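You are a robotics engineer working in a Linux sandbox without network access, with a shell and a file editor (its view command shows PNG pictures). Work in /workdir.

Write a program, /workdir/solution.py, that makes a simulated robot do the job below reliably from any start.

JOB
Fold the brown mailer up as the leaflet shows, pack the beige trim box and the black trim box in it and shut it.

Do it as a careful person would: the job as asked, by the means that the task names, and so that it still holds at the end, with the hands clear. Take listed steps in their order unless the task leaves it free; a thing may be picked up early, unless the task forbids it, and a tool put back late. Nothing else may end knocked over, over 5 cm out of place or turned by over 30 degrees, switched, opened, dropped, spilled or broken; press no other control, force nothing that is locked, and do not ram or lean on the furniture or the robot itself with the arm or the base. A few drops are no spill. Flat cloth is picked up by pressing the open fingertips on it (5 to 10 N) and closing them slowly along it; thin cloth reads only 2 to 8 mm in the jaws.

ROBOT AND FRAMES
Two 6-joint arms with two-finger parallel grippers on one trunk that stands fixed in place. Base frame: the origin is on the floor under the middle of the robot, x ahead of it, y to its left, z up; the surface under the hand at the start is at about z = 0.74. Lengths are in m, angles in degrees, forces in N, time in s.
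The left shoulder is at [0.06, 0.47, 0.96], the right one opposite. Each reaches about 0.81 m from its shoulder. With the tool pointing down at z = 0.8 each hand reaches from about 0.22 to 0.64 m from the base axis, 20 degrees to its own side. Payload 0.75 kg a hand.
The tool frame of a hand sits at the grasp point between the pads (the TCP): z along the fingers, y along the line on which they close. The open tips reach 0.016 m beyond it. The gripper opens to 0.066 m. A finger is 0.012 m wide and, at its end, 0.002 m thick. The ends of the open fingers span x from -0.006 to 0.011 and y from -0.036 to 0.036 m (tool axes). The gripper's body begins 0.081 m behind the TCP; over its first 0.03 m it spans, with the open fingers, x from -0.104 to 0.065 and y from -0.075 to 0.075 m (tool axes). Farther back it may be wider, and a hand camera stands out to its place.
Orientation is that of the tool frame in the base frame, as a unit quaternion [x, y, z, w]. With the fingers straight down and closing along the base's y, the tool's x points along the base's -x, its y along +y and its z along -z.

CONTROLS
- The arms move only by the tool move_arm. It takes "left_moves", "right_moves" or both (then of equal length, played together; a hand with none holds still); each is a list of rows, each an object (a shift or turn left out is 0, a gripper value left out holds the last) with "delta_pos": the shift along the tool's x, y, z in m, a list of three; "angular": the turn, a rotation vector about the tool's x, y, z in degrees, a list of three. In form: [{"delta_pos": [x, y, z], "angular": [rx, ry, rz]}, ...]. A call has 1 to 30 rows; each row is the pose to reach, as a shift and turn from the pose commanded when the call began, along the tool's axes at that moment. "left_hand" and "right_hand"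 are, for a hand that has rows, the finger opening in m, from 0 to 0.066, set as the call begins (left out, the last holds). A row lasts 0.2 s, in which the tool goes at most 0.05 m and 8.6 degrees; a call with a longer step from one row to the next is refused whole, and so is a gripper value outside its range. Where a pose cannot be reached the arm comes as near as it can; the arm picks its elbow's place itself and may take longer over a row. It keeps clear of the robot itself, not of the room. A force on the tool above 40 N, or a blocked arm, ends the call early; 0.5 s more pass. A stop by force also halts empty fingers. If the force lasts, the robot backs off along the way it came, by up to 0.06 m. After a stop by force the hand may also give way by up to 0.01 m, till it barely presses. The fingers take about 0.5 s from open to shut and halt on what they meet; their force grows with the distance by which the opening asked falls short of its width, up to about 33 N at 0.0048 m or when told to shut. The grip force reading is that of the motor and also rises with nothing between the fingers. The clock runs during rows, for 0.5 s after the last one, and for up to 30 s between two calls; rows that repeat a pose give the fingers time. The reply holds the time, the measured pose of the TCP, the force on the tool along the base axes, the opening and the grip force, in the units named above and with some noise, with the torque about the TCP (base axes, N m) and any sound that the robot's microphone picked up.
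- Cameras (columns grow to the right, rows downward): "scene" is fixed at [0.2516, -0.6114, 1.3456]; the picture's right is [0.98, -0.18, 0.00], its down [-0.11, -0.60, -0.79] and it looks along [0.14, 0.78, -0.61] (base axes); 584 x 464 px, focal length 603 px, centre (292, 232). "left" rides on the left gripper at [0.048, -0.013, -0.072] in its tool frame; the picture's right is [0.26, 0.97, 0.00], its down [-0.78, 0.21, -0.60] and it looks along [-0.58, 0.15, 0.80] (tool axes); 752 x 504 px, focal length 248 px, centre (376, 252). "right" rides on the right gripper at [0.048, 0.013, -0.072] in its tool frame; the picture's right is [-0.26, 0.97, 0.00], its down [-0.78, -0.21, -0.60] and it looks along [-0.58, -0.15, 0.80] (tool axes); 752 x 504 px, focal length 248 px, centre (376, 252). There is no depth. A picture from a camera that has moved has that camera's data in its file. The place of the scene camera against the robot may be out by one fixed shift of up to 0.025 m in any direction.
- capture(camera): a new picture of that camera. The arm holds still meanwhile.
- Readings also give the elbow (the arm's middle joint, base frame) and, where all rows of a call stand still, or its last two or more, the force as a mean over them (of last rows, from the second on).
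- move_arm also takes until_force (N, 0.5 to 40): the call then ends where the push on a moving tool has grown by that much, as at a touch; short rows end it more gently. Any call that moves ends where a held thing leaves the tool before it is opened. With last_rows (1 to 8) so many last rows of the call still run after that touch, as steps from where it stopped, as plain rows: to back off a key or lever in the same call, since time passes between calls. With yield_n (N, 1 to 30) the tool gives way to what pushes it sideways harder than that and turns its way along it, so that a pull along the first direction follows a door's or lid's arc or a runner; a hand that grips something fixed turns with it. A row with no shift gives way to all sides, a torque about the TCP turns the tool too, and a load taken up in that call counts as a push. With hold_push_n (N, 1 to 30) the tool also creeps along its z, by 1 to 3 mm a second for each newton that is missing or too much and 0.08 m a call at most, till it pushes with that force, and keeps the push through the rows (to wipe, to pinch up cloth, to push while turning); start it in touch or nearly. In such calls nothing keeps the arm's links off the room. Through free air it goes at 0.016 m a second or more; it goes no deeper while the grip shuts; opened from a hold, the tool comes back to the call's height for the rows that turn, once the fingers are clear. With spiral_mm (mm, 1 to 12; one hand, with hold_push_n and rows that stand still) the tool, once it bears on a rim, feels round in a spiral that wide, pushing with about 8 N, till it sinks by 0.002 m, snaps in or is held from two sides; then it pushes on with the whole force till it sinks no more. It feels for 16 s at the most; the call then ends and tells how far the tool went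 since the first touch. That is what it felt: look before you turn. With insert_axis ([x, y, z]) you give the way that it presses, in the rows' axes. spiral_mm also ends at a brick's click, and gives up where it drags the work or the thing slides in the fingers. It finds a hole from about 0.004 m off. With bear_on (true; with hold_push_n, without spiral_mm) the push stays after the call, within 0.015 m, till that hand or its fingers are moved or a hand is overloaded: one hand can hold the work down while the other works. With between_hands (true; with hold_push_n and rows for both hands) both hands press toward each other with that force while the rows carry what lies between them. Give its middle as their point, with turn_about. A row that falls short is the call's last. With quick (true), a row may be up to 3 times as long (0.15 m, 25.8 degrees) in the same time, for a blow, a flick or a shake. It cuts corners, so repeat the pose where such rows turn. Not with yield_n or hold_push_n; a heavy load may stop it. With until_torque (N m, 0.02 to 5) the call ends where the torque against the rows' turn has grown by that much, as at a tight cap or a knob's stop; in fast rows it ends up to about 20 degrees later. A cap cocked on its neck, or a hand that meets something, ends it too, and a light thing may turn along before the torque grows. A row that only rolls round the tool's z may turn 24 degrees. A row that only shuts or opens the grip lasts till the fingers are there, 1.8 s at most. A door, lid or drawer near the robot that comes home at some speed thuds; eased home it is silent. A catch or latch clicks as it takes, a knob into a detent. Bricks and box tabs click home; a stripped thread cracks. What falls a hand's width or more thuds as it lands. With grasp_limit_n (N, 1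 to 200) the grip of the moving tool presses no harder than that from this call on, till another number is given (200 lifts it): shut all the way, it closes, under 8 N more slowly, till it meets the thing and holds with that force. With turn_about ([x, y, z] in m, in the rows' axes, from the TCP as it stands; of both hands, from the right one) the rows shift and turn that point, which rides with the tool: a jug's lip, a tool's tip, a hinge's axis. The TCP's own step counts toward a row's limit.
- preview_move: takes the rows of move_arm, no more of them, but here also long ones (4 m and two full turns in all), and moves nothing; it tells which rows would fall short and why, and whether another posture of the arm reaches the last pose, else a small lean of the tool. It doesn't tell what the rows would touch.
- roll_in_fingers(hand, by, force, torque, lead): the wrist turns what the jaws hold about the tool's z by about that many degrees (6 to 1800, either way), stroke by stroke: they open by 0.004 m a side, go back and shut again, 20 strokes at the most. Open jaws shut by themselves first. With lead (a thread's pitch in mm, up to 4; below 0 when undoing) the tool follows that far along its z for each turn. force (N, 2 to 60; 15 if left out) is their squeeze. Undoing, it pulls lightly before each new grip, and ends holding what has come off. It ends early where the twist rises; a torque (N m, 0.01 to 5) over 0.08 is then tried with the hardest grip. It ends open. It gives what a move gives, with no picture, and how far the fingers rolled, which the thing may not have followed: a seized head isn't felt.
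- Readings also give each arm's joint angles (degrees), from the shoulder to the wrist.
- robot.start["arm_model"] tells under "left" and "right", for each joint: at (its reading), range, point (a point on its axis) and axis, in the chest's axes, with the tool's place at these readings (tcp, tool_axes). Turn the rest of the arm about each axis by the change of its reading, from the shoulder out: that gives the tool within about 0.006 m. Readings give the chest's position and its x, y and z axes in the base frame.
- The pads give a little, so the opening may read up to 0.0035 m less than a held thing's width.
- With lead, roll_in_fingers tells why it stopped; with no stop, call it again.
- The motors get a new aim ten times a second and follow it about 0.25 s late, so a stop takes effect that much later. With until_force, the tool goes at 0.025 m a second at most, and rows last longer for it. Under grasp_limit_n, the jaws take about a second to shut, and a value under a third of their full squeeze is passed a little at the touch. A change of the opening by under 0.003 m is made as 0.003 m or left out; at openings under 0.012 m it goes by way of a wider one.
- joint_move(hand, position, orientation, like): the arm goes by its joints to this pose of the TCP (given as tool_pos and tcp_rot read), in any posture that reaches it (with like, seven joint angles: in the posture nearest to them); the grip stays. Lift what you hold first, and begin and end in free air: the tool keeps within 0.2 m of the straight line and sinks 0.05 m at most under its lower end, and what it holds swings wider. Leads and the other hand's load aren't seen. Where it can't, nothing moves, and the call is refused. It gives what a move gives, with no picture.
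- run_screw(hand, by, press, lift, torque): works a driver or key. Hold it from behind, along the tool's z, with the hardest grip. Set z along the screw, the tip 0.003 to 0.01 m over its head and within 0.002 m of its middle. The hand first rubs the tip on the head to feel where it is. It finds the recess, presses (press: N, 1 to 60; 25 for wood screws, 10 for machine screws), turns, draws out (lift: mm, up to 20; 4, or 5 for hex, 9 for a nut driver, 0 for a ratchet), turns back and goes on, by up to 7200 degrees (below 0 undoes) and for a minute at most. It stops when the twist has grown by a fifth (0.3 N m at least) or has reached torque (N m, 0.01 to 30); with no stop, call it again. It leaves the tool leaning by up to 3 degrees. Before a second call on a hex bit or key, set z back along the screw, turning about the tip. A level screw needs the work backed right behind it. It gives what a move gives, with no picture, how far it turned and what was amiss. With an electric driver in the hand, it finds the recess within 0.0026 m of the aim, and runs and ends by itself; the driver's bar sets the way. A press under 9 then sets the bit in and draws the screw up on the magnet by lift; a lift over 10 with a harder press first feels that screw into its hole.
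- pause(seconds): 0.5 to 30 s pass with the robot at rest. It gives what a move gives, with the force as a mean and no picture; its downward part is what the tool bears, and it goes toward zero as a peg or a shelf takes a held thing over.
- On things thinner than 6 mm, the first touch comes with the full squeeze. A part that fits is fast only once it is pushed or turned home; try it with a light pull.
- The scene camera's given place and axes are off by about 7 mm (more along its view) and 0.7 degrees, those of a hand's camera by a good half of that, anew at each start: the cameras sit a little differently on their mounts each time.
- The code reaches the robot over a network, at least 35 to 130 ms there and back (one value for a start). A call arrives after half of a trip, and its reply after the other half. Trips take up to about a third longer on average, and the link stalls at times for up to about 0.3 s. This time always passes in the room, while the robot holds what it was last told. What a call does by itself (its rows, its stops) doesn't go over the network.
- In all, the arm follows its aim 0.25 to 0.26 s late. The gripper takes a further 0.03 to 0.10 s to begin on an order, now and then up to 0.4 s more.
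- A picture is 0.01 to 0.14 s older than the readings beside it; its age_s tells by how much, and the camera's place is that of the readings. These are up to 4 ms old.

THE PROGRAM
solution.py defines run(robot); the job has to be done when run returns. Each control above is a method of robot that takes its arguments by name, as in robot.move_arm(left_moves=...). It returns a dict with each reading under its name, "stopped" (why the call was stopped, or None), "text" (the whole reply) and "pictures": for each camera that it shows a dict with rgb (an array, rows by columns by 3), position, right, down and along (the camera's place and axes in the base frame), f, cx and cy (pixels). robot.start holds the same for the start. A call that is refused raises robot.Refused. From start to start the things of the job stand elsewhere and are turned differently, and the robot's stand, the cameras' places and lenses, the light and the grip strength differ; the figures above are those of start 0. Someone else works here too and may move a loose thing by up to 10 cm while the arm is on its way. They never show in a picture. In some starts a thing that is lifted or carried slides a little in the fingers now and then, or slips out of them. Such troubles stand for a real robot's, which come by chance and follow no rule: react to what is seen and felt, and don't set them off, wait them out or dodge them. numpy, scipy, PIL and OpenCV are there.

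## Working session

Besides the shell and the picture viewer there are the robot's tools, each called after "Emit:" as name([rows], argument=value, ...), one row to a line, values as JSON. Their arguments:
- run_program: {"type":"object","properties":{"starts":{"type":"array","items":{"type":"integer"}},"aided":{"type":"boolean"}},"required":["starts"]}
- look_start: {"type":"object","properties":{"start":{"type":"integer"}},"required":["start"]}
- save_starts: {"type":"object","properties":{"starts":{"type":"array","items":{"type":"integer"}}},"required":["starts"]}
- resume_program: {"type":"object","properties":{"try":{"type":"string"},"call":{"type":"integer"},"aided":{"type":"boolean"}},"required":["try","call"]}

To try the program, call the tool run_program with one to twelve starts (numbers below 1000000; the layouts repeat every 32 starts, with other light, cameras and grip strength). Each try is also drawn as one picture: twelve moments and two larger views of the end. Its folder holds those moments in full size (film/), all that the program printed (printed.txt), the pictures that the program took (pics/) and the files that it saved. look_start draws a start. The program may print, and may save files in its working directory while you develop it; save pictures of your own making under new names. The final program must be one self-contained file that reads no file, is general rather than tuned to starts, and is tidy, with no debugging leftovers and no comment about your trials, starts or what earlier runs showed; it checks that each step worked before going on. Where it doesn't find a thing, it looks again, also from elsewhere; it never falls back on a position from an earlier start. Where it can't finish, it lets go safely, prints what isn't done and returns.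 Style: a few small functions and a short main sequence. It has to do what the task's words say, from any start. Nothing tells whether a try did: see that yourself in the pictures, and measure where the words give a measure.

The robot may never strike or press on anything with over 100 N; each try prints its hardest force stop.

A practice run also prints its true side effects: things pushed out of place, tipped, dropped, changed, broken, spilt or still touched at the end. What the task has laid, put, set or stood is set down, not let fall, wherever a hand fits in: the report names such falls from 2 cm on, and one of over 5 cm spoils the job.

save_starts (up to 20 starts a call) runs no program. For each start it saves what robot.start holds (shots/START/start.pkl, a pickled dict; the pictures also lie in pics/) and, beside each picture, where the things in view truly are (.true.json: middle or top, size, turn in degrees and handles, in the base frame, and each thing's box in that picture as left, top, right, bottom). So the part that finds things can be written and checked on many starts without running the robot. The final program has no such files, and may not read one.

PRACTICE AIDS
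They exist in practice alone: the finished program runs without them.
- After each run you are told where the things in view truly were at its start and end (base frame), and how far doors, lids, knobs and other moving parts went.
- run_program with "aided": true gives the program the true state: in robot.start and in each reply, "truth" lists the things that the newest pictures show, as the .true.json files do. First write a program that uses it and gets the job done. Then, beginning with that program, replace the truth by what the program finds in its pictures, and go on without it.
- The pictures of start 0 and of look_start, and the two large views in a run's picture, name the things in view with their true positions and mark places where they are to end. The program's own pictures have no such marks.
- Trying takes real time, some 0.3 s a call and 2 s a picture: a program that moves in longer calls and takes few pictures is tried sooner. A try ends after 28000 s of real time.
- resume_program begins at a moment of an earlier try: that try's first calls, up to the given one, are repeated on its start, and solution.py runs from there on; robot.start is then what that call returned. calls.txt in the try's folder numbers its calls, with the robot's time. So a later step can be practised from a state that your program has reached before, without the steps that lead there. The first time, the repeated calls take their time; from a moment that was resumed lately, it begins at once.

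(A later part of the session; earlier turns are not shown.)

```bash
cd /workdir; cat > geo.py <<'E'
import pickle,json,numpy as np
from collections import defaultdict
acc=defaultdict(list)
for i in range(32):
    T={};bx=[]
    for c in ['scene','left','right']:
        for t in json.load(open(f'shots/{i}/pics/000_{c}.true.json'))['things']:
            T[t['name']]=t
            if t['name']=='trim box' and t['centre'] not in [b[0] for b in bx]: bx.append((t['centre'],t['yaw']))
    m=T['brown mailer']
    s=pickle.load(open(f'shots/{i}/start.pkl','rb'))
    print(i,m['centre'],m['yaw'],bx,'L',s['left_tool_pos'],'R',s['right_tool_pos'],'cam',np.round(s['pictures']['scene']['position'],2), s['arm_model']['left']['point'][1],s['chest position'])
    # precise yaw
    if 'brown mailer tuck flap' not in T: continue
    c=np.array(m['centre'][:2]); d=np.array(T['brown mailer tuck flap']['handles'][0][:2])-c
    v=d/np.linalg.norm(d); u=np.array([v[1],-v[0]])
    for k,t in T.items():
        if 'mailer' not in k: continue
        for f in ['centre','pivot','top']:
            if f in t:
                p=np.array(t[f][:2])-c; acc[k,f].append([p@u,p@v,t[f][2]])
        if 'handles' in t:
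            p=np.array(t['handles'][0][:2])-c; acc[k,'handle'].append([p@u,p@v,t['handles'][0][2]])
        if 'axis' in t:
            p=np.array(t['axis'][:2]); acc[k,'axis'].append([p@u,p@v,0]); acc[k,'so'].append(t['shut_open']+[0])
for k in sorted(acc): print(k,np.round(np.mean(acc[k],0)*1000,1),len(acc[k]))
E
python3 geo.py
```

```text
0 [0.292, 0.108, 0.741] -54.0 [([0.363, -0.187, 0.75], 141.0), ([0.513, -0.157, 0.75], -22.0)] L [0.4144, 0.2215, 0.9918] R [0.3231, -0.1431, 1.0545] cam [ 0.25 -0.61  1.35] [0.06, 0.47, 0.0] [0.0, -0.0, 0.96]
1 [0.408, 0.197, 0.741] -64.0 [([0.273, -0.027, 0.75], 86.0), ([0.45, -0.159, 0.75], 84.0)] L [0.4525, 0.3749, 0.9847] R [0.3495, -0.0384, 0.9707] cam [ 0.1  -0.31  1.57] [0.06, 0.47, 0.0] [-0.0001, 0.0001, 0.9599]
2 [0.251, 0.039, 0.741] -76.0 [([0.553, -0.153, 0.75], 59.0), ([0.429, -0.139, 0.75], -111.0)] L [0.3839, 0.1629, 0.9727] R [0.3581, -0.216, 1.0214] cam [-0.11 -0.41  1.44] [0.06, 0.47, 0.0] [0.0002, -0.0, 0.9601]
3 [0.311, 0.169, 0.741] -79.0 [([0.324, -0.138, 0.75], 88.0), ([0.571, -0.009, 0.75], 165.0)] L [0.359, 0.2691, 0.9718] R [0.3435, -0.0781, 0.984] cam [-0.1  -0.39  1.86] [0.06, 0.47, 0.0] [0.0001, 0.0002, 0.9602]
4 [0.288, 0.056, 0.741] -59.0 [([0.534, -0.176, 0.75], 15.0), ([0.293, -0.234, 0.75], 121.0)] L [0.3476, 0.0587, 0.9774] R [0.3127, -0.1636, 1.0699] cam [0.26 0.64 1.46] [0.06, 0.47, 0.0] [0.0, 0.0002, 0.9601]
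5 [0.348, 0.153, 0.741] -80.0 [([0.457, -0.207, 0.75], 89.0), ([0.517, -0.063, 0.75], 147.0)] L [0.3736, 0.1866, 0.9952] R [0.3366, -0.1026, 0.9916] cam [0.11 0.71 1.4 ] [0.06, 0.47, 0.0] [-0.0001, -0.0003, 0.9601]
6 [0.332, 0.098, 0.741] -100.0 [([0.41, -0.209, 0.75], 123.0), ([0.511, -0.203, 0.75], 163.0)] L [0.3391, 0.0975, 0.9826] R [0.3239, -0.1415, 1.0183] cam [0.12 0.65 1.31] [0.06, 0.47, 0.0] [0.0, 0.0002, 0.96]
7 [0.318, 0.105, 0.741] -125.0 [([0.284, -0.199, 0.75], -11.0), ([0.384, -0.236, 0.75], 145.0)] L [0.3244, 0.1409, 1.0151] R [0.4374, -0.2695, 1.0104] cam [-0.05 -0.42  1.47] [0.06, 0.47, 0.0] [0.0001, 0.0, 0.9599]
8 [0.422, 0.2, 0.741] -85.0 [([0.629, -0.15, 0.75], -124.0), ([0.507, -0.065, 0.75], 72.0)] L [0.4258, 0.3045, 1.012] R [0.3615, -0.6713, 1.0247] cam [-0.15 -0.92  1.83] [0.06, 0.47, 0.0] [0.0, -0.0, 0.9598]
9 [0.322, 0.083, 0.741] -81.0 [([0.277, -0.19, 0.75], -19.0), ([0.493, -0.132, 0.75], -99.0)] L [0.2698, 0.1059, 1.0607] R [0.3203, -0.1499, 1.0087] cam [0.18 0.69 1.41] [0.06, 0.47, 0.0] [-0.0001, 0.0002, 0.9602]
10 [0.282, 0.125, 0.741] -121.0 [([0.501, -0.251, 0.75], 128.0), ([0.342, -0.176, 0.75], 48.0)] L [0.3305, 0.1255, 1.0101] R [0.434, -0.2369, 0.986] cam [0.2  0.59 1.51] [0.06, 0.47, 0.0] [0.0001, -0.0001, 0.96]
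11 [0.296, 0.089, 0.741] -114.0 [([0.347, -0.278, 0.75], -159.0), ([0.344, -0.18, 0.75], 18.0)] L [0.3876, 0.1547, 0.98] R [0.3137, -0.1624, 1.0302] cam [ 0.12 -0.68  1.31] [0.06, 0.47, 0.0] [0.0, 0.0001, 0.9599]
12 [0.338, 0.08, 0.741] -84.0 [([0.431, -0.259, 0.75], 145.0), ([0.541, -0.118, 0.75], 164.0)] L [0.3378, 0.1033, 1.0226] R [0.3214, -0.1467, 1.007] cam [ 0.06 -0.36  1.55] [0.06, 0.47, 0.0] [-0.0001, -0.0001, 0.9601]
13 [0.311, 0.225, 0.741] -110.0 [([0.379, -0.127, 0.75], -168.0), ([0.517, -0.083, 0.75], 145.0)] L [0.4243, 0.3263, 1.0322] R [0.3519, -0.0388, 0.9626] cam [ 0.22 -0.29  1.56] [0.06, 0.47, 0.0] [0.0001, -0.0002, 0.9599]
14 [0.362, 0.132, 0.741] -70.0 [([0.346, -0.213, 0.75], 75.0), ([0.439, -0.205, 0.75], -1.0)] L [0.3259, 0.1381, 1.0601] R [0.3232, -0.1427, 1.0598] cam [0.17 0.67 1.42] [0.06, 0.47, 0.0] [0.0001, 0.0001, 0.9601]
15 [0.331, 0.123, 0.741] -84.0 [([0.568, -0.108, 0.75], -69.0), ([0.523, -0.224, 0.75], 166.0)] L [0.3752, 0.1829, 0.997] R [0.3278, -0.1309, 1.0518] cam [0.25 0.51 1.57] [0.06, 0.47, 0.0] [0.0, 0.0001, 0.9598]
16 [0.264, 0.039, 0.741] -70.0 [([0.491, -0.092, 0.75], 123.0), ([0.456, -0.331, 0.75], 160.0)] L [0.3439, 0.0774, 1.019] R [0.354, -0.2221, 1.0293] cam [ 0.19 -0.27  1.7 ] [0.06, 0.47, 0.0] [-0.0001, 0.0, 0.9598]
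17 [0.256, 0.09, 0.741] -75.0 [([0.272, -0.228, 0.75], 147.0), ([0.516, -0.139, 0.75], -110.0)] L [0.3405, 0.0935, 1.034] R [0.3655, -0.1999, 0.9668] cam [-0.11 -0.41  1.45] [0.06, 0.47, 0.0] [-0.0001, -0.0, 0.9599]
18 [0.35, 0.003, 0.741] -99.0 [([0.355, -0.294, 0.75], -82.0), ([0.471, -0.305, 0.75], 148.0)] L [0.3523, 0.0124, 0.9902] R [0.4147, -0.3481, 1.0711] cam [0.36 0.54 1.46] [0.06, 0.47, 0.0] [-0.0, -0.0001, 0.96]
19 [0.251, 0.096, 0.741] -116.0 [([0.358, -0.185, 0.75], -106.0), ([0.455, -0.153, 0.75], -142.0)] L [0.336, 0.1096, 0.9795] R [0.3265, -0.1393, 1.0603] cam [0.02 0.7  1.32] [0.06, 0.47, 0.0] [0.0001, 0.0001, 0.96]
20 [0.275, 0.054, 0.741] -91.0 [([0.49, -0.169, 0.75], -123.0), ([0.482, -0.305, 0.75], 89.0)] L [0.3392, 0.0991, 1.0405] R [0.2761, -0.7536, 0.9759] cam [ 0.07 -0.28  1.86] [0.06, 0.47, 0.0] [-0.0001, -0.0, 0.9599]
21 [0.328, 0.049, 0.741] -63.0 [([0.407, -0.302, 0.75], -152.0), ([0.58, -0.131, 0.75], -148.0)] L [0.3475, 0.0647, 1.0268] R [0.3548, -0.2199, 0.9888] cam [0.11 0.81 1.68] [0.06, 0.47, 0.0] [-0.0, 0.0001, 0.9601]
22 [0.342, 0.136, 0.741] -69.0 [([0.319, -0.121, 0.75], 74.0), ([0.507, -0.18, 0.75], 139.0)] L [0.2652, 0.1171, 1.0688] R [0.3284, -0.132, 1.0018] cam [ 0.   -0.33  1.52] [0.06, 0.47, 0.0] [0.0, -0.0003, 0.96]
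23 [0.341, 0.137, 0.741] -81.0 [([0.403, -0.116, 0.75], -160.0), ([0.586, -0.19, 0.75], 122.0)] L [0.3881, 0.1542, 0.9805] R [0.334, -0.7019, 1.023] cam [ 0.03 -0.72  1.66] [0.06, 0.47, 0.0] [-0.0001, -0.0003, 0.96]
24 [0.327, 0.186, 0.741] -81.0 [([0.351, -0.182, 0.75], -160.0), ([0.54, 0.016, 0.75], 161.0)] L [0.4134, 0.3236, 0.9827] R [0.3414, -0.0887, 1.0123] cam [0.3  0.65 1.53] [0.06, 0.47, 0.0] [0.0001, -0.0001, 0.9599]
25 [0.309, 0.178, 0.741] -60.0 [([0.505, -0.064, 0.75], -11.0), ([0.612, -0.094, 0.75], 131.0)] L [0.4153, 0.3167, 0.9686] R [0.365, -0.6634, 1.0388] cam [-0.21 -0.69  2.02] [0.06, 0.47, 0.0] [-0.0002, 0.0, 0.96]
26 [0.293, 0.254, 0.741] -103.0 [([0.306, -0.128, 0.75], -74.0), ([0.42, -0.083, 0.75], -80.0)] L [0.4178, 0.4023, 1.0585] R [0.3519, 0.0087, 0.9607] cam [-0.04  1.04  1.6 ] [0.06, 0.47, 0.0] [-0.0001, 0.0, 0.96]
27 [0.31, 0.184, 0.741] -79.0 [([0.27, -0.117, 0.75], -12.0), ([0.479, -0.106, 0.75], -52.0)] L [0.3503, 0.228, 0.9659] R [0.282, -0.0663, 1.0448] cam [0.16 0.62 1.57] [0.06, 0.47, 0.0] [-0.0, -0.0002, 0.96]
28 [0.398, 0.156, 0.741] -76.0 [([0.375, -0.126, 0.75], 148.0), ([0.488, -0.164, 0.75], -48.0)] L [0.3213, 0.1489, 1.0627] R [0.3364, -0.1053, 0.9816] cam [-0.21 -0.58  2.17] [0.06, 0.47, 0.0] [-0.0002, -0.0, 0.9602]
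29 [0.276, 0.192, 0.741] -100.0 [([0.524, 0.013, 0.75], 52.0), ([0.479, -0.135, 0.75], 50.0)] L [0.4057, 0.3236, 1.0696] R [0.3428, -0.0844, 0.9942] cam [0.05 0.71 1.38] [0.06, 0.47, 0.0] [-0.0001, -0.0002, 0.96]
30 [0.321, -0.024, 0.741] -93.0 [([0.307, -0.342, 0.75], -115.0), ([0.462, -0.269, 0.75], -169.0)] L [0.2901, 0.0035, 1.0603] R [0.3115, -0.3447, 1.0273] cam [-0.15 -0.68  1.8 ] [0.06, 0.47, 0.0] [0.0001, 0.0001, 0.96]
31 [0.356, 0.139, 0.741] -114.0 [([0.288, -0.219, 0.75], -157.0), ([0.451, -0.151, 0.75], -96.0)] L [0.3102, 0.1705, 1.0492] R [0.3838, -0.1618, 0.9749] cam [-0.02 -0.31  1.58] [0.06, 0.47, 0.0] [-0.0002, 0.0001, 0.9602]
('brown mailer', 'centre') [  0.   0. 741.] 6
('brown mailer back wall', 'axis') [ 1.0019e+03 -9.0000e-01  0.0000e+00] 6
('brown mailer back wall', 'centre') [1.00e-01 8.54e+01 7.41e+02] 6
('brown mailer back wall', 'pivot') [-3.00e-01  5.41e+01  7.41e+02] 6
('brown mailer back wall', 'so') [90000.     0.     0.] 6
('brown mailer front wall', 'axis') [-999.6    1.7    0. ] 1
('brown mailer front wall', 'centre') [-1.00e-01 -8.51e+01  7.41e+02] 1
('brown mailer front wall', 'pivot') [-5.00e-01 -5.41e+01  7.41e+02] 1
('brown mailer front wall', 'so') [90000.     0.     0.] 1
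('brown mailer inside', 'top') [ -0.    4.2 743. ] 6
('brown mailer left back ear', 'axis') [9.0000e-01 1.0019e+03 0.0000e+00] 6
('brown mailer left back ear', 'centre') [-108.6   84.4  741. ] 6
('brown mailer left back ear', 'handle') [-127.    80.3  741. ] 6
('brown mailer left back ear', 'pivot') [-85.   86.3 741. ] 6
('brown mailer left back ear', 'so') [90000.     0.     0.] 6
('brown mailer left front ear', 'axis') [   0.  1002.8    0. ] 1
('brown mailer left front ear', 'centre') [-109.7  -83.6  741. ] 1
('brown mailer left front ear', 'handle') [-127.4  -79.7  741. ] 1
('brown mailer left front ear', 'pivot') [-85.9 -86.4 741. ] 1
('brown mailer left front ear', 'so') [90000.     0.     0.] 1
('brown mailer left inner wall', 'axis') [-8.0000e-01  1.0027e+03  0.0000e+00] 3
('brown mailer left inner wall', 'centre') [-1.894e+02  1.000e-01  7.410e+02] 3
('brown mailer left inner wall', 'handle') [-2.125e+02  1.000e-01  7.410e+02] 3
('brown mailer left inner wall', 'pivot') [-1.583e+02  1.000e-01  7.410e+02] 3
('brown mailer left inner wall', 'so') [90000.     0.     0.] 3
('brown mailer left lid wing', 'axis') [9.0000e-01 1.0019e+03 0.0000e+00] 6
('brown mailer left lid wing', 'centre') [-100.1  169.8  741. ] 6
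('brown mailer left lid wing', 'handle') [-122.8  180.2  741. ] 6
('brown mailer left lid wing', 'pivot') [-77.1 167.8 741. ] 6
('brown mailer left lid wing', 'so') [90000.     0.     0.] 6
('brown mailer left outer wall', 'axis') [9.0000e-01 1.0019e+03 0.0000e+00] 6
('brown mailer left outer wall', 'centre') [-1.203e+02  1.000e-01  7.410e+02] 6
('brown mailer left outer wall', 'pivot') [-88.1   0.  741. ] 6
('brown mailer left outer wall', 'so') [90000.     0.     0.] 6
('brown mailer left wall top', 'axis') [3.0000e-01 1.0025e+03 0.0000e+00] 4
('brown mailer left wall top', 'centre') [-1.547e+02  1.000e-01  7.410e+02] 4
('brown mailer left wall top', 'pivot') [-1.515e+02  1.000e-01  7.410e+02] 4
('brown mailer left wall top', 'so') [90000.     0.     0.] 4
('brown mailer lid', 'axis') [ 1.0019e+03 -9.0000e-01  0.0000e+00] 6
('brown mailer lid', 'centre') [-1.000e-01  1.695e+02  7.410e+02] 6
('brown mailer lid', 'pivot') [ -0.  117.1 741. ] 6
('brown mailer lid', 'so') [90000.     0.     0.] 6
('brown mailer right back ear', 'axis') [   -1.1 -1001.7     0. ] 5
('brown mailer right back ear', 'centre') [108.7  84.1 741. ] 5
('brown mailer right back ear', 'handle') [127.   80.2 741. ] 5
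('brown mailer right back ear', 'pivot') [ 85.   86.2 741. ] 5
('brown mailer right back ear', 'so') [90000.     0.     0.] 5
('brown mailer right front ear', 'axis') [   -3.1 -1001.9     0. ] 2
('brown mailer right front ear', 'centre') [108.5 -83.8 741. ] 2
('brown mailer right front ear', 'handle') [127.2 -79.7 741. ] 2
('brown mailer right front ear', 'pivot') [ 84.9 -86.  741. ] 2
('brown mailer right front ear', 'so') [90000.     0.     0.] 2
('brown mailer right inner wall', 'axis') [   -1.4 -1001.6     0. ] 5
('brown mailer right inner wall', 'centre') [188.9  -0.  741. ] 5
('brown mailer right inner wall', 'handle') [ 2.123e+02 -1.000e-01  7.410e+02] 5
('brown mailer right inner wall', 'pivot') [ 1.579e+02 -1.000e-01  7.410e+02] 5
('brown mailer right inner wall', 'so') [90000.     0.     0.] 5
('brown mailer right lid wing', 'axis') [   -1.1 -1001.7     0. ] 5
('brown mailer right lid wing', 'centre') [100.2 169.8 741. ] 5
('brown mailer right lid wing', 'handle') [123.  180.1 741. ] 5
('brown mailer right lid wing', 'pivot') [ 77. 168. 741.] 5
('brown mailer right lid wing', 'so') [90000.     0.     0.] 5
('brown mailer right outer wall', 'axis') [   -1.3 -1001.9     0. ] 5
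('brown mailer right outer wall', 'centre') [ 1.197e+02 -3.000e-01  7.410e+02] 5
('brown mailer right outer wall', 'pivot') [8.85e+01 2.00e-01 7.41e+02] 5
('brown mailer right outer wall', 'so') [90000.     0.     0.] 5
('brown mailer right wall top', 'axis') [-9.0000e-01 -1.0015e+03  0.0000e+00] 4
('brown mailer right wall top', 'centre') [ 1.547e+02 -3.000e-01  7.410e+02] 4
('brown mailer right wall top', 'pivot') [ 1.511e+02 -4.000e-01  7.410e+02] 4
('brown mailer right wall top', 'so') [90000.     0.     0.] 4
('brown mailer tuck flap', 'axis') [ 1.0019e+03 -9.0000e-01  0.0000e+00] 6
('brown mailer tuck flap', 'centre') [1.000e-01 2.496e+02 7.410e+02] 6
('brown mailer tuck flap', 'handle') [ -0.  269.7 741. ] 6
('brown mailer tuck flap', 'pivot') [1.000e-01 2.217e+02 7.410e+02] 6
('brown mailer tuck flap', 'so') [90000.     0.     0.] 6
```

```bash
cd /workdir; cat > solution.py <<'E'
import numpy as np, pickle
from scipy.spatial.transform import Rotation as Rot, Slerp
def pose(r,h): return np.array(r[h+'_tool_pos']), Rot.from_quat(r[h+'_tcp_rot'])
class A:
    def __init__(s,robot):
        s.robot=robot; s.r=robot.start
        s.cmd={h:pose(s.r,h) for h in ('left','right')}
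    def go(s,h,p,R,hand=None,**kw):
        p0,R0=s.cmd[h]; p=np.array(p,float)
        n=int(max(1,np.ceil(np.linalg.norm(p-p0)/0.03),np.ceil((R0.inv()*R).magnitude()/np.radians(7))))
        rv=(R0.inv()*R).as_rotvec(degrees=True)
        rows=[dict(delta_pos=list(R0.inv().apply(p-p0)*k/n),angular=list(rv*k/n)) for k in range(1,n+1)]
        a={h+'_moves':rows}
        if hand is not None: a[h+'_hand']=hand
        s.r=s.robot.move_arm(**a,**kw); s.cmd[h]=(p,R)
        q,Q=pose(s.r,h)
        print('go',h,p,'err',np.round((q-p)*1000,1),np.round((Q*R.inv()).as_rotvec(degrees=True),2),s.r['stopped'],s.r[h+'_wrist_force'],s.r['t'],list(s.r['pictures']))
        return s.r
def tool(z,y):
    z=np.array(z,float);z/=np.linalg.norm(z);y=np.array(y,float);y-=z*(y@z);y/=np.linalg.norm(y)
    return Rot.from_matrix(np.c_[np.cross(y,z),y,z])
def run(robot):
    a=A(robot)
    print([m for m in dir(robot) if not m.startswith('_')])
    r=a.go('right',[0.3,-0.3,1.0],tool([0,0,-1],[0,1,0]),hand=0.0)
    print(r['text']); print(r.keys())
    r=a.go('left',[0.55,0.1,0.95],tool([0.3,0,-1],[0,1,0]))
    c=robot.capture(camera='left'); print(c['text'], c.keys())
    r=a.go('left',[0.58,0.1,0.92],tool([0.0,0,-1],[0,1,0]))
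    robot.capture(camera='left')
    r=a.go('left',[0.58,0.0,0.92],tool([0.0,0,-1],[0,1,0]))
    robot.capture(camera='left')
    r=a.go('left',[0.3,0.1,0.95],tool([-0.5,0,-1],[0,1,0]))
    robot.capture(camera='left')
    r=a.go('left',[0.25,0.1,0.9],tool([-0.5,0,-1],[0,1,0]),hand=0)
    robot.capture(camera='left')
    robot.capture(camera='scene')
    r=a.go('left',[0.35,0.3,0.95],tool([0,0,-1],[0,1,0]))
    r=a.go('right',[0.35,-0.4,0.95],tool([0,0,-1],[0,1,0]))
    robot.capture(camera='scene')
    r=a.go('right',[0.35,-0.35,1.1],tool([0,1,0],[1,0,0]))
    robot.capture(camera='scene')
    print(robot.pause(seconds=1)['text'])
    print(robot.preview_move(left_moves=[dict(delta_pos=[-1,0,0])])['text'])
E
```

```text
(no output)
```

Emit:
run_program(starts=[6], aided=true)

```text
start 6: the program ran to its end; ended at 18 s after 19 calls; force stops 0; side effects: none; picture: runs/003_start6/film.png
truly, at the start (base frame, m): brown mailer middle [0.332, 0.098, 0.741], turned -100.0 degrees; trim box middle [0.41, -0.209, 0.75], turned 123.0 degrees; brown mailer inside top [0.336, 0.098, 0.743], turned -100.0 degrees; trim box middle [0.511, -0.203, 0.75], turned 163.0 degrees; brown mailer back wall middle [0.416, 0.083, 0.741], turned to -0.0 degrees (shut 90.0, open 0.0); brown mailer front wall middle [0.248, 0.113, 0.741], turned to 0.0 degrees (shut 90.0, open 0.0); brown mailer left outer wall middle [0.353, 0.217, 0.741], turned to -0.0 degrees (shut 90.0, open 0.0); brown mailer right outer wall middle [0.311, -0.02, 0.741], turned to -0.0 degrees (shut 90.0, open 0.0); brown mailer left back ear middle [0.434, 0.191, 0.741], turned to 0.0 degrees (shut 90.0, open 0.0); brown mailer right back ear middle [0.395, -0.023, 0.741], turned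 to 0.0 degrees (shut 90.0, open 0.0); brown mailer left front ear middle [0.268, 0.22, 0.741], turned to -0.0 degrees (shut 90.0, open 0.0); brown mailer right front ear middle [0.23, 0.006, 0.741], turned to -0.0 degrees (shut 90.0, open 0.0); brown mailer right inner wall middle [0.299, -0.088, 0.741], turned to 0.0 degrees (shut 90.0, open 0.0); brown mailer left wall top middle [0.359, 0.251, 0.741], turned to 0.0 degrees (shut 90.0, open 0.0); brown mailer right wall top middle [0.305, -0.054, 0.741], turned to 0.0 degrees (shut 90.0, open 0.0); brown mailer lid middle [0.499, 0.069, 0.741], turned to -0.0 degrees (shut 90.0, open 0.0)
truly, at the end (base frame, m): brown mailer middle [0.332, 0.098, 0.741], turned -100.0 degrees; trim box middle [0.41, -0.209, 0.75], turned 123.0 degrees; brown mailer inside top [0.336, 0.098, 0.743], turned -100.0 degrees; trim box middle [0.511, -0.203, 0.75], turned 163.0 degrees; leather swatch middle [0.351, 0.49, 0.758], turned -90.0 degrees; leather swatch middle [0.273, 0.49, 0.758], turned -90.0 degrees; swatch rest middle [0.39, 0.49, 0.748], turned -90.0 degrees; brown mailer left inner wall middle [0.365, 0.285, 0.741], turned to 0.0 degrees (shut 90.0, open 0.0); leather swatch middle [0.429, 0.49, 0.758], turned -90.0 degrees; brown mailer left wall top middle [0.359, 0.251, 0.741], turned to 0.0 degrees (shut 90.0, open 0.0); brown mailer left outer wall middle [0.353, 0.217, 0.741], turned to -0.0 degrees (shut 90.0, open 0.0); brown mailer left front ear middle [0.268, 0.22, 0.741], turned to -0.0 degrees (shut 90.0, open 0.0); leather swatch middle [0.507, 0.49, 0.758], turned -90.0 degrees; brown mailer left back ear middle [0.434, 0.191, 0.741], turned to 0.0 degrees (shut 90.0, open 0.0); brown mailer front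 wall middle [0.248, 0.113, 0.741], turned to 0.0 degrees (shut 90.0, open 0.0); brown mailer left lid wing middle [0.516, 0.167, 0.741], turned to 0.0 degrees (shut 90.0, open 0.0)
truly, parts that move: brown mailer back wall turns from 90 (shut) to 0 (open) degrees: -0 at the start, -0 to -0 on the way, -0 at the end; brown mailer front wall turns from 90 (shut) to 0 (open) degrees: 0 at the start, 0 to 0 on the way, 0 at the end; brown mailer left outer wall turns from 90 (shut) to 0 (open) degrees: -0 at the start, -0 to -0 on the way, -0 at the end; brown mailer right outer wall turns from 90 (shut) to 0 (open) degrees: -0 at the start, -0 to -0 on the way, -0 at the end; brown mailer left back ear turns from 90 (shut) to 0 (open) degrees: 0 at the start, 0 to 0 on the way, 0 at the end; brown mailer right back ear turns from 90 (shut) to 0 (open) degrees: 0 at the start, 0 to 0 on the way, 0 at the end; brown mailer left front ear turns from 90 (shut) to 0 (open) degrees: -0 at the start, -0 to -0 on the way, -0 at the end; brown mailer right front ear turns from 90 (shut) to 0 (open) degrees: -0 at the start, -0 to -0 on the way, -0 at the end
ool's z of: [140.0, -210.0]
chest position: [0.0, 0.0002, 0.96]
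chest axes: [[1.0, 0.0, 0.0], [0.0, 1.0, 0.0], [0.0, 0.0, 1.0]]
dict_keys(['stopped', 'text', 't', 'left_tool_pos', 'left_tcp_rot', 'left_wrist_force', 'left_torque', 'left_opening', 'left_gripper_force', 'left_joint angles', 'left_elbow', 'right_tool_pos', 'right_tcp_rot', 'right_wrist_force', 'right_torque', 'right_opening', 'right_gripper_force', 'right_joint angles', 'right_elbow', "right joints allow a turn about the tool's z of", 'chest position', 'chest axes', 'truth', 'pictures'])
go left [0.55 0.1  0.95] err [-3.3  0.1  0.6] [-0.41  0.71  0.4 ] None [-12.3, 10.1, -2.8] 4.0 []
taken dict_keys(['stopped', 'text', 'taken', 'truth', 'pictures'])
go left [0.58 0.1  0.92] err [-28.7  -0.7  25.8] [ -0.23 -13.55   0.11] None [-2.8, 2.1, 0.2] 5.3 []
go left [0.58 0.   0.92] err [-28.8  99.2  25.7] [ -0.34 -13.55   0.  ] None [-5.8, 4.2, 0.5] 6.2 []
go left [0.3  0.1  0.95] err [-23.6  97.4 -44.7] [  0.14 -14.05   0.09] None [6.2, -5.7, -2.4] 9.1 []
go left [0.25 0.1  0.9 ] err [ -9.2  96.1 -50.5] [ -0.78 -14.74   0.18] None [0.8, 0.1, 3.3] 10.4 []
go left [0.35 0.3  0.95] err [-30.4  94.1 -35.1] [ -0.69 -13.44   0.34] None [6.4, -3.0, -1.1] 12.8 []
go right [ 0.35 -0.4   0.95] err [-7.5 18.3  6.1] [ 1.03 -0.69  3.9 ] None [-12.4, 8.2, 7.8] 14.4 []
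go right [ 0.35 -0.35  1.1 ] err [ -17.8    3.4 -121.3] [-50.62 -64.74  64.08] stopped in row 5 (right hand): the arm was blocked (hand on something outside); the commanded pose is now the measured one [6.0, 1.1, 0.6] 16.1 []
t: 17.8
left_tool_pos: [0.3193, 0.3946, 0.9151]
left_tcp_rot: [-0.002, 0.993, -0.006, 0.121]
left_wrist_force: [-0.8, -0.9, 0.8]
left_mean force: [0.14, -0.05, -0.04]
left_torque: [-0.02, -0.1, 0.03]
left_opening: 0.0
left_gripper_force: 25.8
left_joint angles: [19.0, -17.5, 0.0, 138.6, -5.2, 45.6, 22.4]
left_elbow: [0.029, 0.4811, 1.2639]
right_tool_pos: [0.3326, -0.3475, 0.9778]
right_tcp_rot: [0.009, 0.987, 0.115, -0.11]
right_wrist_force: [7.4, 1.1, 0.6]
right_mean force: [7.16, 1.59, 0.26]
right_torque: [0.03, 0.06, -0.1]
right_opening: 0.0
right_gripper_force: 24.9
right_joint angles: [13.7, -3.6, 0.0, 112.2, 16.1, 81.1, 10.8]
right_elbow: [0.099, -0.4599, 1.263]
chest position: [0.0, 0.0002, 0.96]
chest axes: [[1.0, 0.0, 0.0], [0.0, 1.0, 0.0], [0.0, 0.0, 1.0]]
stops so far: 1
left hand would fall short: row 1 (row 1: the arm is stretched; short by 0.648 m and 0.0 degrees; no clear posture reaches the last pose from here)
```

```bash
cd /workdir; cat runs/003_start6/printed.txt; ls -R runs/003_start6; cat runs/003_start6/calls.txt | cut -c1-300
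```

```text
['Refused', 'start']
go right [ 0.3 -0.3  1. ] err [-1.   3.5  0.6] [ 0.11  0.46 -0.23] None [4.4, 5.1, 1.5] 1.8 []
t: 1.8
left_tool_pos: [0.339, 0.0973, 0.9825]
left_tcp_rot: [0.002, 1.0, 0.008, -0.007]
left_wrist_force: [0.0, -0.6, -0.3]
left_torque: [0.14, -0.02, -0.02]
left_opening: 0.0659
left_gripper_force: 0.1
left_joint angles: [53.1, 22.9, 0.0, 73.0, 0.1, 85.3, 52.8]
left_elbow: [0.163, 0.3327, 1.2129]
right_tool_pos: [0.299, -0.2965, 1.0006]
right_tcp_rot: [0.002, 1.0, 0.001, -0.004]
right_wrist_force: [4.4, 5.1, 1.5]
right_torque: [-0.06, 0.03, -0.1]
right_opening: 0.0
right_gripper_force: 24.8
right_joint angles: [35.7, -10.5, 0.0, 113.1, 0.4, 77.7, 35.8]
right_elbow: [0.0629, -0.4681, 1.2661]
right joints allow a turn about the tool's z of: [140.0, -210.0]
chest position: [0.0, 0.0002, 0.96]
chest axes: [[1.0, 0.0, 0.0], [0.0, 1.0, 0.0], [0.0, 0.0, 1.0]]
dict_keys(['stopped', 'text', 't', 'left_tool_pos', 'left_tcp_rot', 'left_wrist_force', 'left_torque', 'left_opening', 'left_gripper_force', 'left_joint angles', 'left_elbow', 'right_tool_pos', 'right_tcp_rot', 'right_wrist_force', 'right_torque', 'right_opening', 'right_gripper_force', 'right_joint angles', 'right_elbow', "right joints allow a turn about the tool's z of", 'chest position', 'chest axes', 'truth', 'pictures'])
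go left [0.55 0.1  0.95] err [-3.3  0.1  0.6] [-0.41  0.71  0.4 ] None [-12.3, 10.1, -2.8] 4.0 []
taken dict_keys(['stopped', 'text', 'taken', 'truth', 'pictures'])
go left [0.58 0.1  0.92] err [-28.7  -0.7  25.8] [ -0.23 -13.55   0.11] None [-2.8, 2.1, 0.2] 5.3 []
go left [0.58 0.   0.92] err [-28.8  99.2  25.7] [ -0.34 -13.55   0.  ] None [-5.8, 4.2, 0.5] 6.2 []
go left [0.3  0.1  0.95] err [-23.6  97.4 -44.7] [  0.14 -14.05   0.09] None [6.2, -5.7, -2.4] 9.1 []
go left [0.25 0.1  0.9 ] err [ -9.2  96.1 -50.5] [ -0.78 -14.74   0.18] None [0.8, 0.1, 3.3] 10.4 []
go left [0.35 0.3  0.95] err [-30.4  94.1 -35.1] [ -0.69 -13.44   0.34] None [6.4, -3.0, -1.1] 12.8 []
go right [ 0.35 -0.4   0.95] err [-7.5 18.3  6.1] [ 1.03 -0.69  3.9 ] None [-12.4, 8.2, 7.8] 14.4 []
go right [ 0.35 -0.35  1.1 ] err [ -17.8    3.4 -121.3] [-50.62 -64.74  64.08] stopped in row 5 (right hand): the arm was blocked (hand on something outside); the commanded pose is now the measured one [6.0, 1.1, 0.6] 16.1 []
t: 17.8
left_tool_pos: [0.3193, 0.3946, 0.9151]
left_tcp_rot: [-0.002, 0.993, -0.006, 0.121]
left_wrist_force: [-0.8, -0.9, 0.8]
left_mean force: [0.14, -0.05, -0.04]
left_torque: [-0.02, -0.1, 0.03]
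left_opening: 0.0
left_gripper_force: 25.8
left_joint angles: [19.0, -17.5, 0.0, 138.6, -5.2, 45.6, 22.4]
left_elbow: [0.029, 0.4811, 1.2639]
right_tool_pos: [0.3326, -0.3475, 0.9778]
right_tcp_rot: [0.009, 0.987, 0.115, -0.11]
right_wrist_force: [7.4, 1.1, 0.6]
right_mean force: [7.16, 1.59, 0.26]
right_torque: [0.03, 0.06, -0.1]
right_opening: 0.0
right_gripper_force: 24.9
right_joint angles: [13.7, -3.6, 0.0, 112.2, 16.1, 81.1, 10.8]
right_elbow: [0.099, -0.4599, 1.263]
chest position: [0.0, 0.0002, 0.96]
chest axes: [[1.0, 0.0, 0.0], [0.0, 1.0, 0.0], [0.0, 0.0, 1.0]]
stops so far: 1
left hand would fall short: row 1 (row 1: the arm is stretched; short by 0.648 m and 0.0 degrees; no clear posture reaches the last pose from here)
runs/003_start6:
calls.txt
film
film.png
pics
printed.txt
solution.py

runs/003_start6/film:
00_0s.png
01_5s.png
02_5s.png
03_10s.png
04_10s.png
05_11s.png
06_11s.png
07_15s.png
08_15s.png
09_16s.png
10_16s.png
11_18s.png

runs/003_start6/pics:
000_left.json
000_left.png
000_right.json
000_right.png
000_scene.json
000_scene.png
003_left.json
003_left.png
006_left.json
006_left.png
008_left.json
008_left.png
010_left.json
010_left.png
013_left.json
013_left.png
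014_scene.json
014_scene.png
017_scene.json
017_scene.png
019_scene.json
019_scene.png
1 1.8 s move_arm
2 4.0 s move_arm
3 4.1 s capture
4 5.3 s move_arm
5 5.4 s capture
6 6.2 s move_arm
7 6.3 s capture
8 9.1 s move_arm
9 9.2 s capture
10 10.4 s move_arm
11 10.5 s capture
12 10.6 s capture
13 12.8 s move_arm
14 14.4 s move_arm
15 14.5 s capture
16 16.1 s move_arm
17 16.2 s capture
18 17.8 s pause
19 17.9 s preview_move
```

View /workdir/runs/003_start6/film.png

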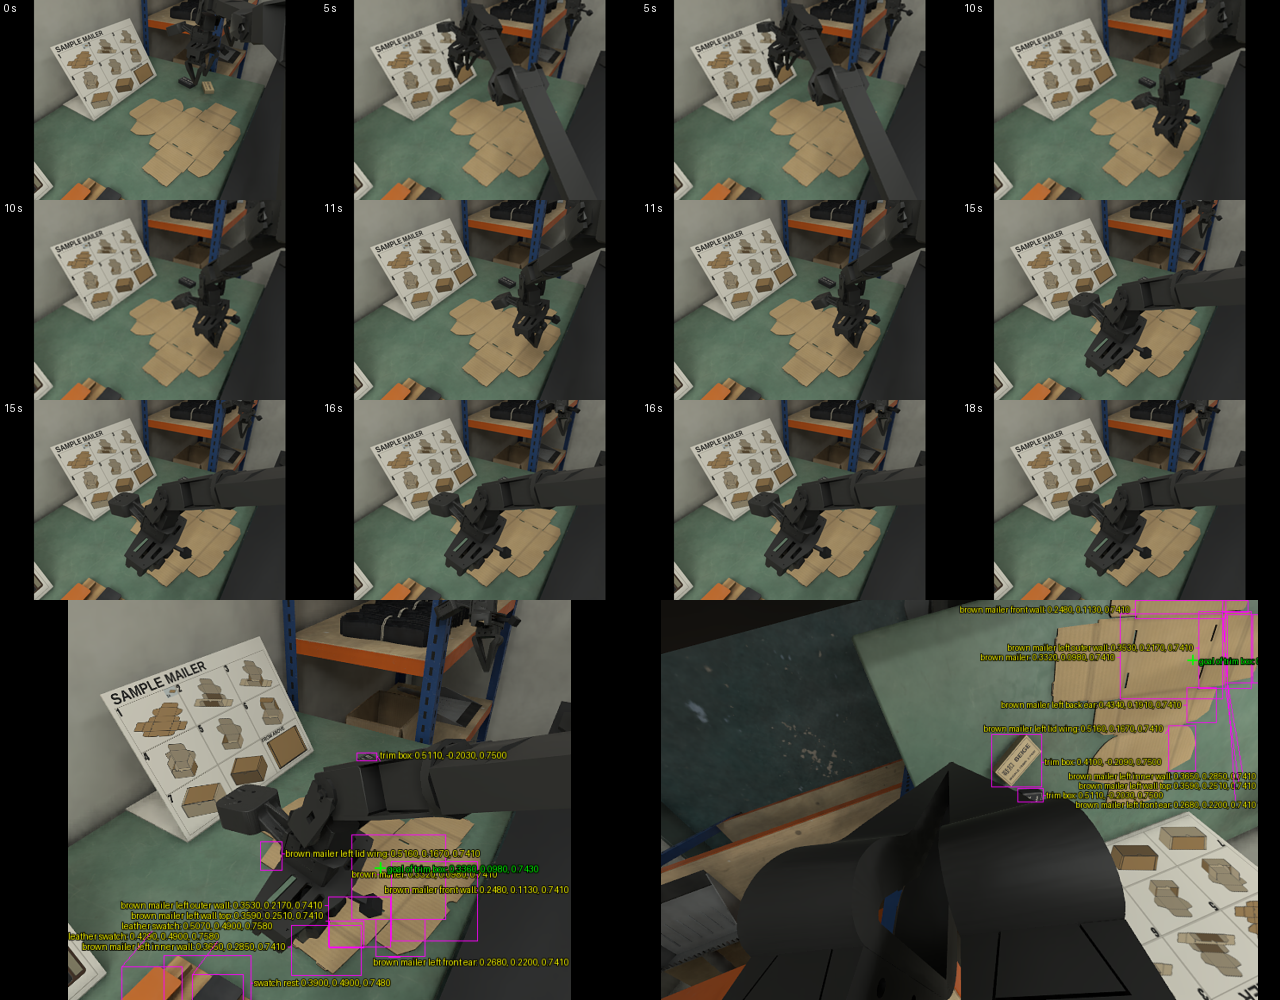

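```bash
cd /workdir; python3 - <<'E'
from PIL import Image
d='runs/003_start6/pics/'
ims=[Image.open(d+f) for f in ['003_left.png','008_left.png','010_left.png','013_left.png']]
o=Image.new('RGB',(752*2,504*2))
for i,im in enumerate(ims): o.paste(im.rotate(180),((i%2)*752,(i//2)*504))
o.save('pics/m.png')
im=Image.open('shots/5/pics/000_scene.png').crop((0,0,270,260)).resize((1350,1300),Image.LANCZOS); im.save('pics/m2.png')
E
```

```text
(no output)
```

View /workdir/pics/m.png

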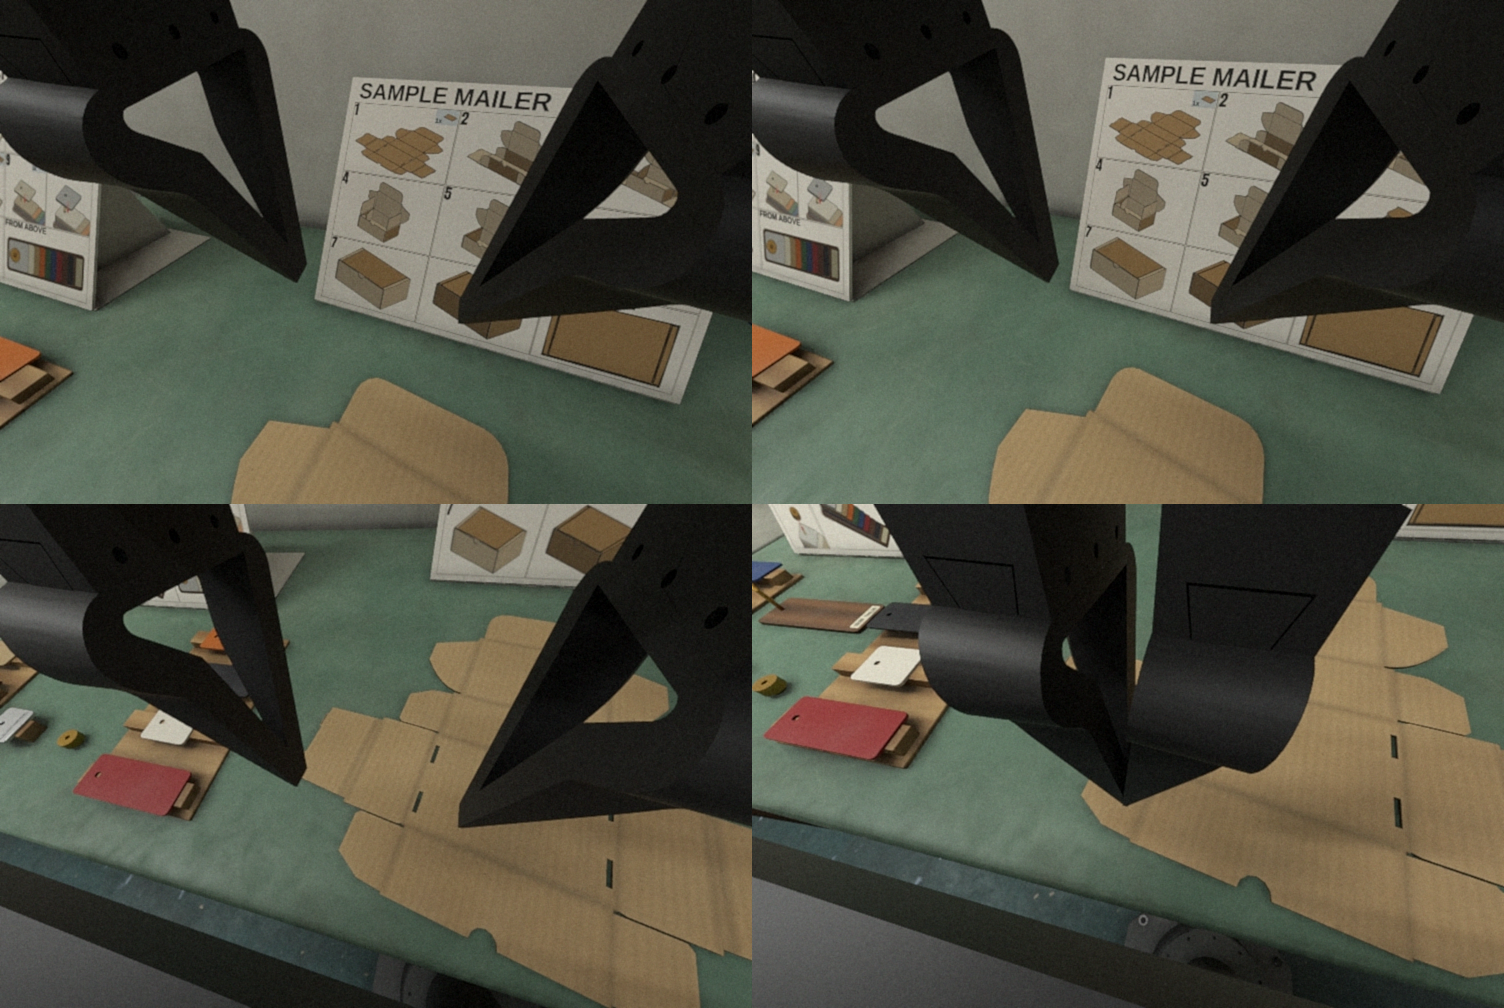

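View /workdir/pics/m2.png

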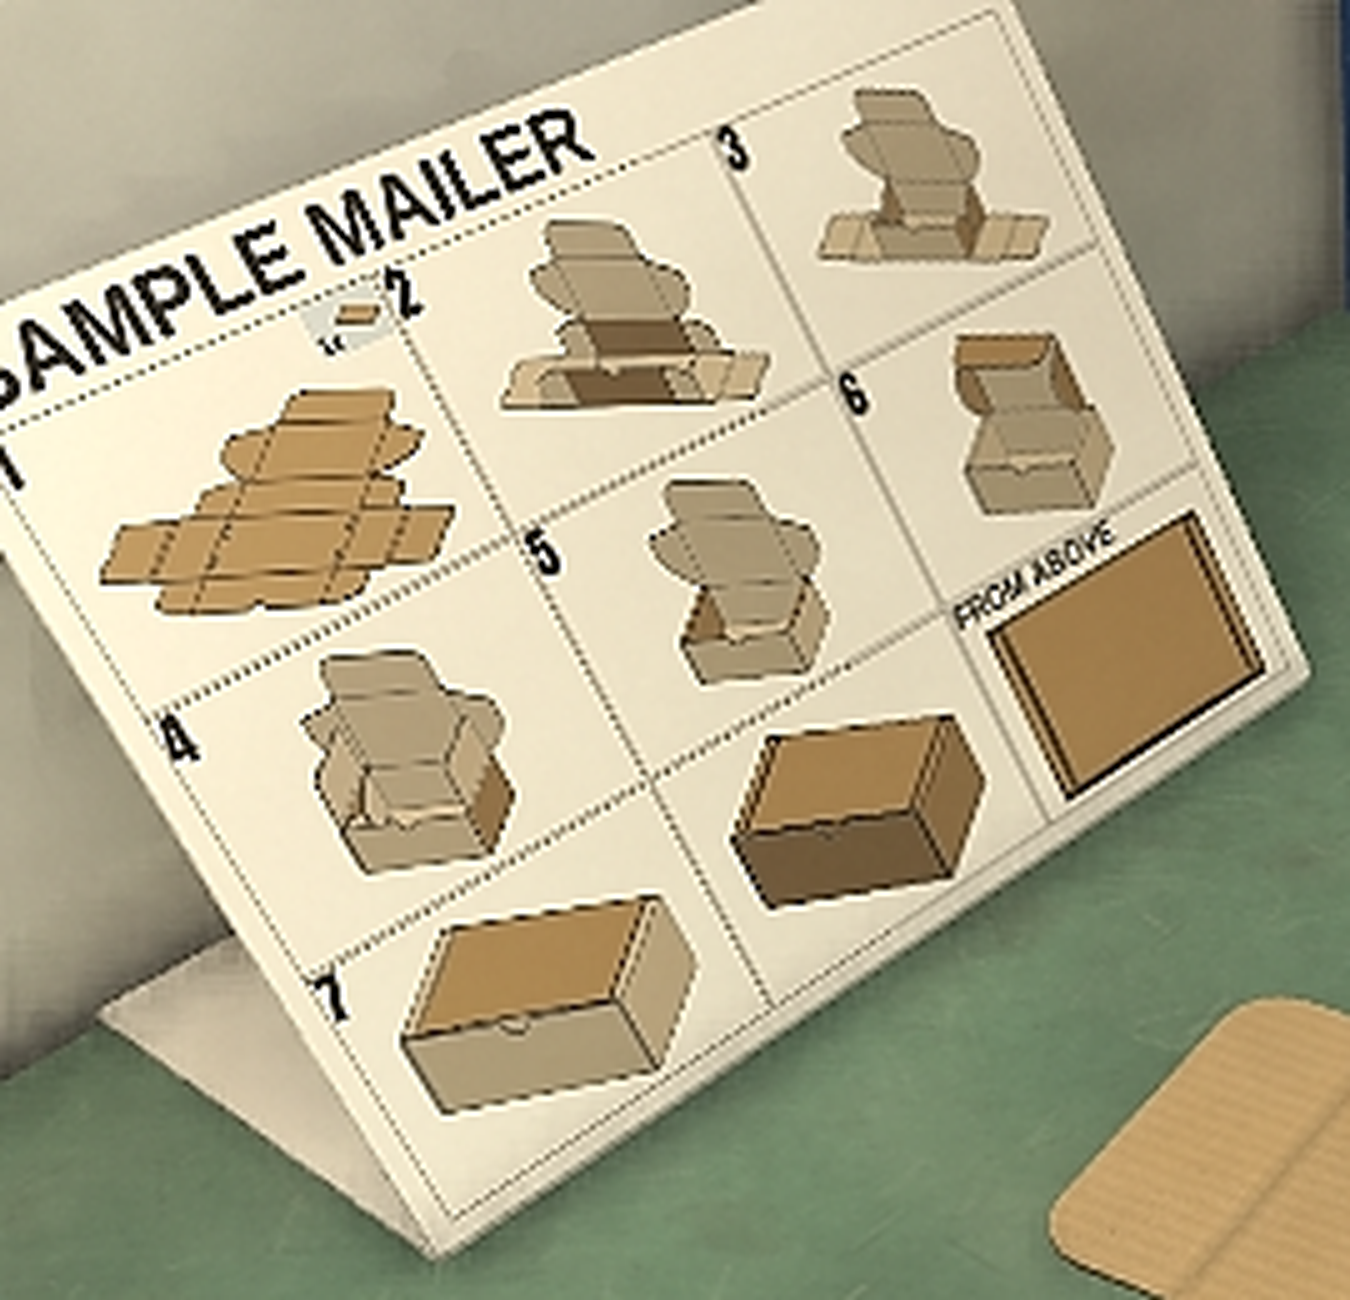

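```bash
cd /workdir; pip list 2>/dev/null | head -40; cat > rect.py <<'E'
import pickle,json,numpy as np,cv2
def rectify(pic,c,yaw,z=0.742,S=3):
    u=np.array([np.cos(yaw),np.sin(yaw),0]);v=np.array([-u[1],u[0],0])
    U,V=np.meshgrid(np.arange(-250*S,250*S)/S/1000,np.arange(300*S,-140*S,-1)/S/1000)
    P=np.array([c[0],c[1],z])+U[...,None]*u+V[...,None]*v-np.array(pic['position'])
    d=P@np.array(pic['along'])
    x=pic['f']*(P@np.array(pic['right']))/d+pic['cx']-.5;y=pic['f']*(P@np.array(pic['down']))/d+pic['cy']-.5
    return cv2.remap(pic['rgb'],x.astype('f4'),y.astype('f4'),cv2.INTER_CUBIC)
if __name__=='__main__':
  for i in (5,6,9):
    s=pickle.load(open(f'shots/{i}/start.pkl','rb'))
    m=[t for t in json.load(open(f'shots/{i}/pics/000_scene.true.json'))['things'] if t['name']=='brown mailer'][0]
    im=rectify(s['pictures']['scene'],m['centre'],np.radians(m['yaw']))
    cv2.imwrite(f'pics/r{i}.png',im[...,::-1])
E
python3 rect.py
```

```text
(no output)
```

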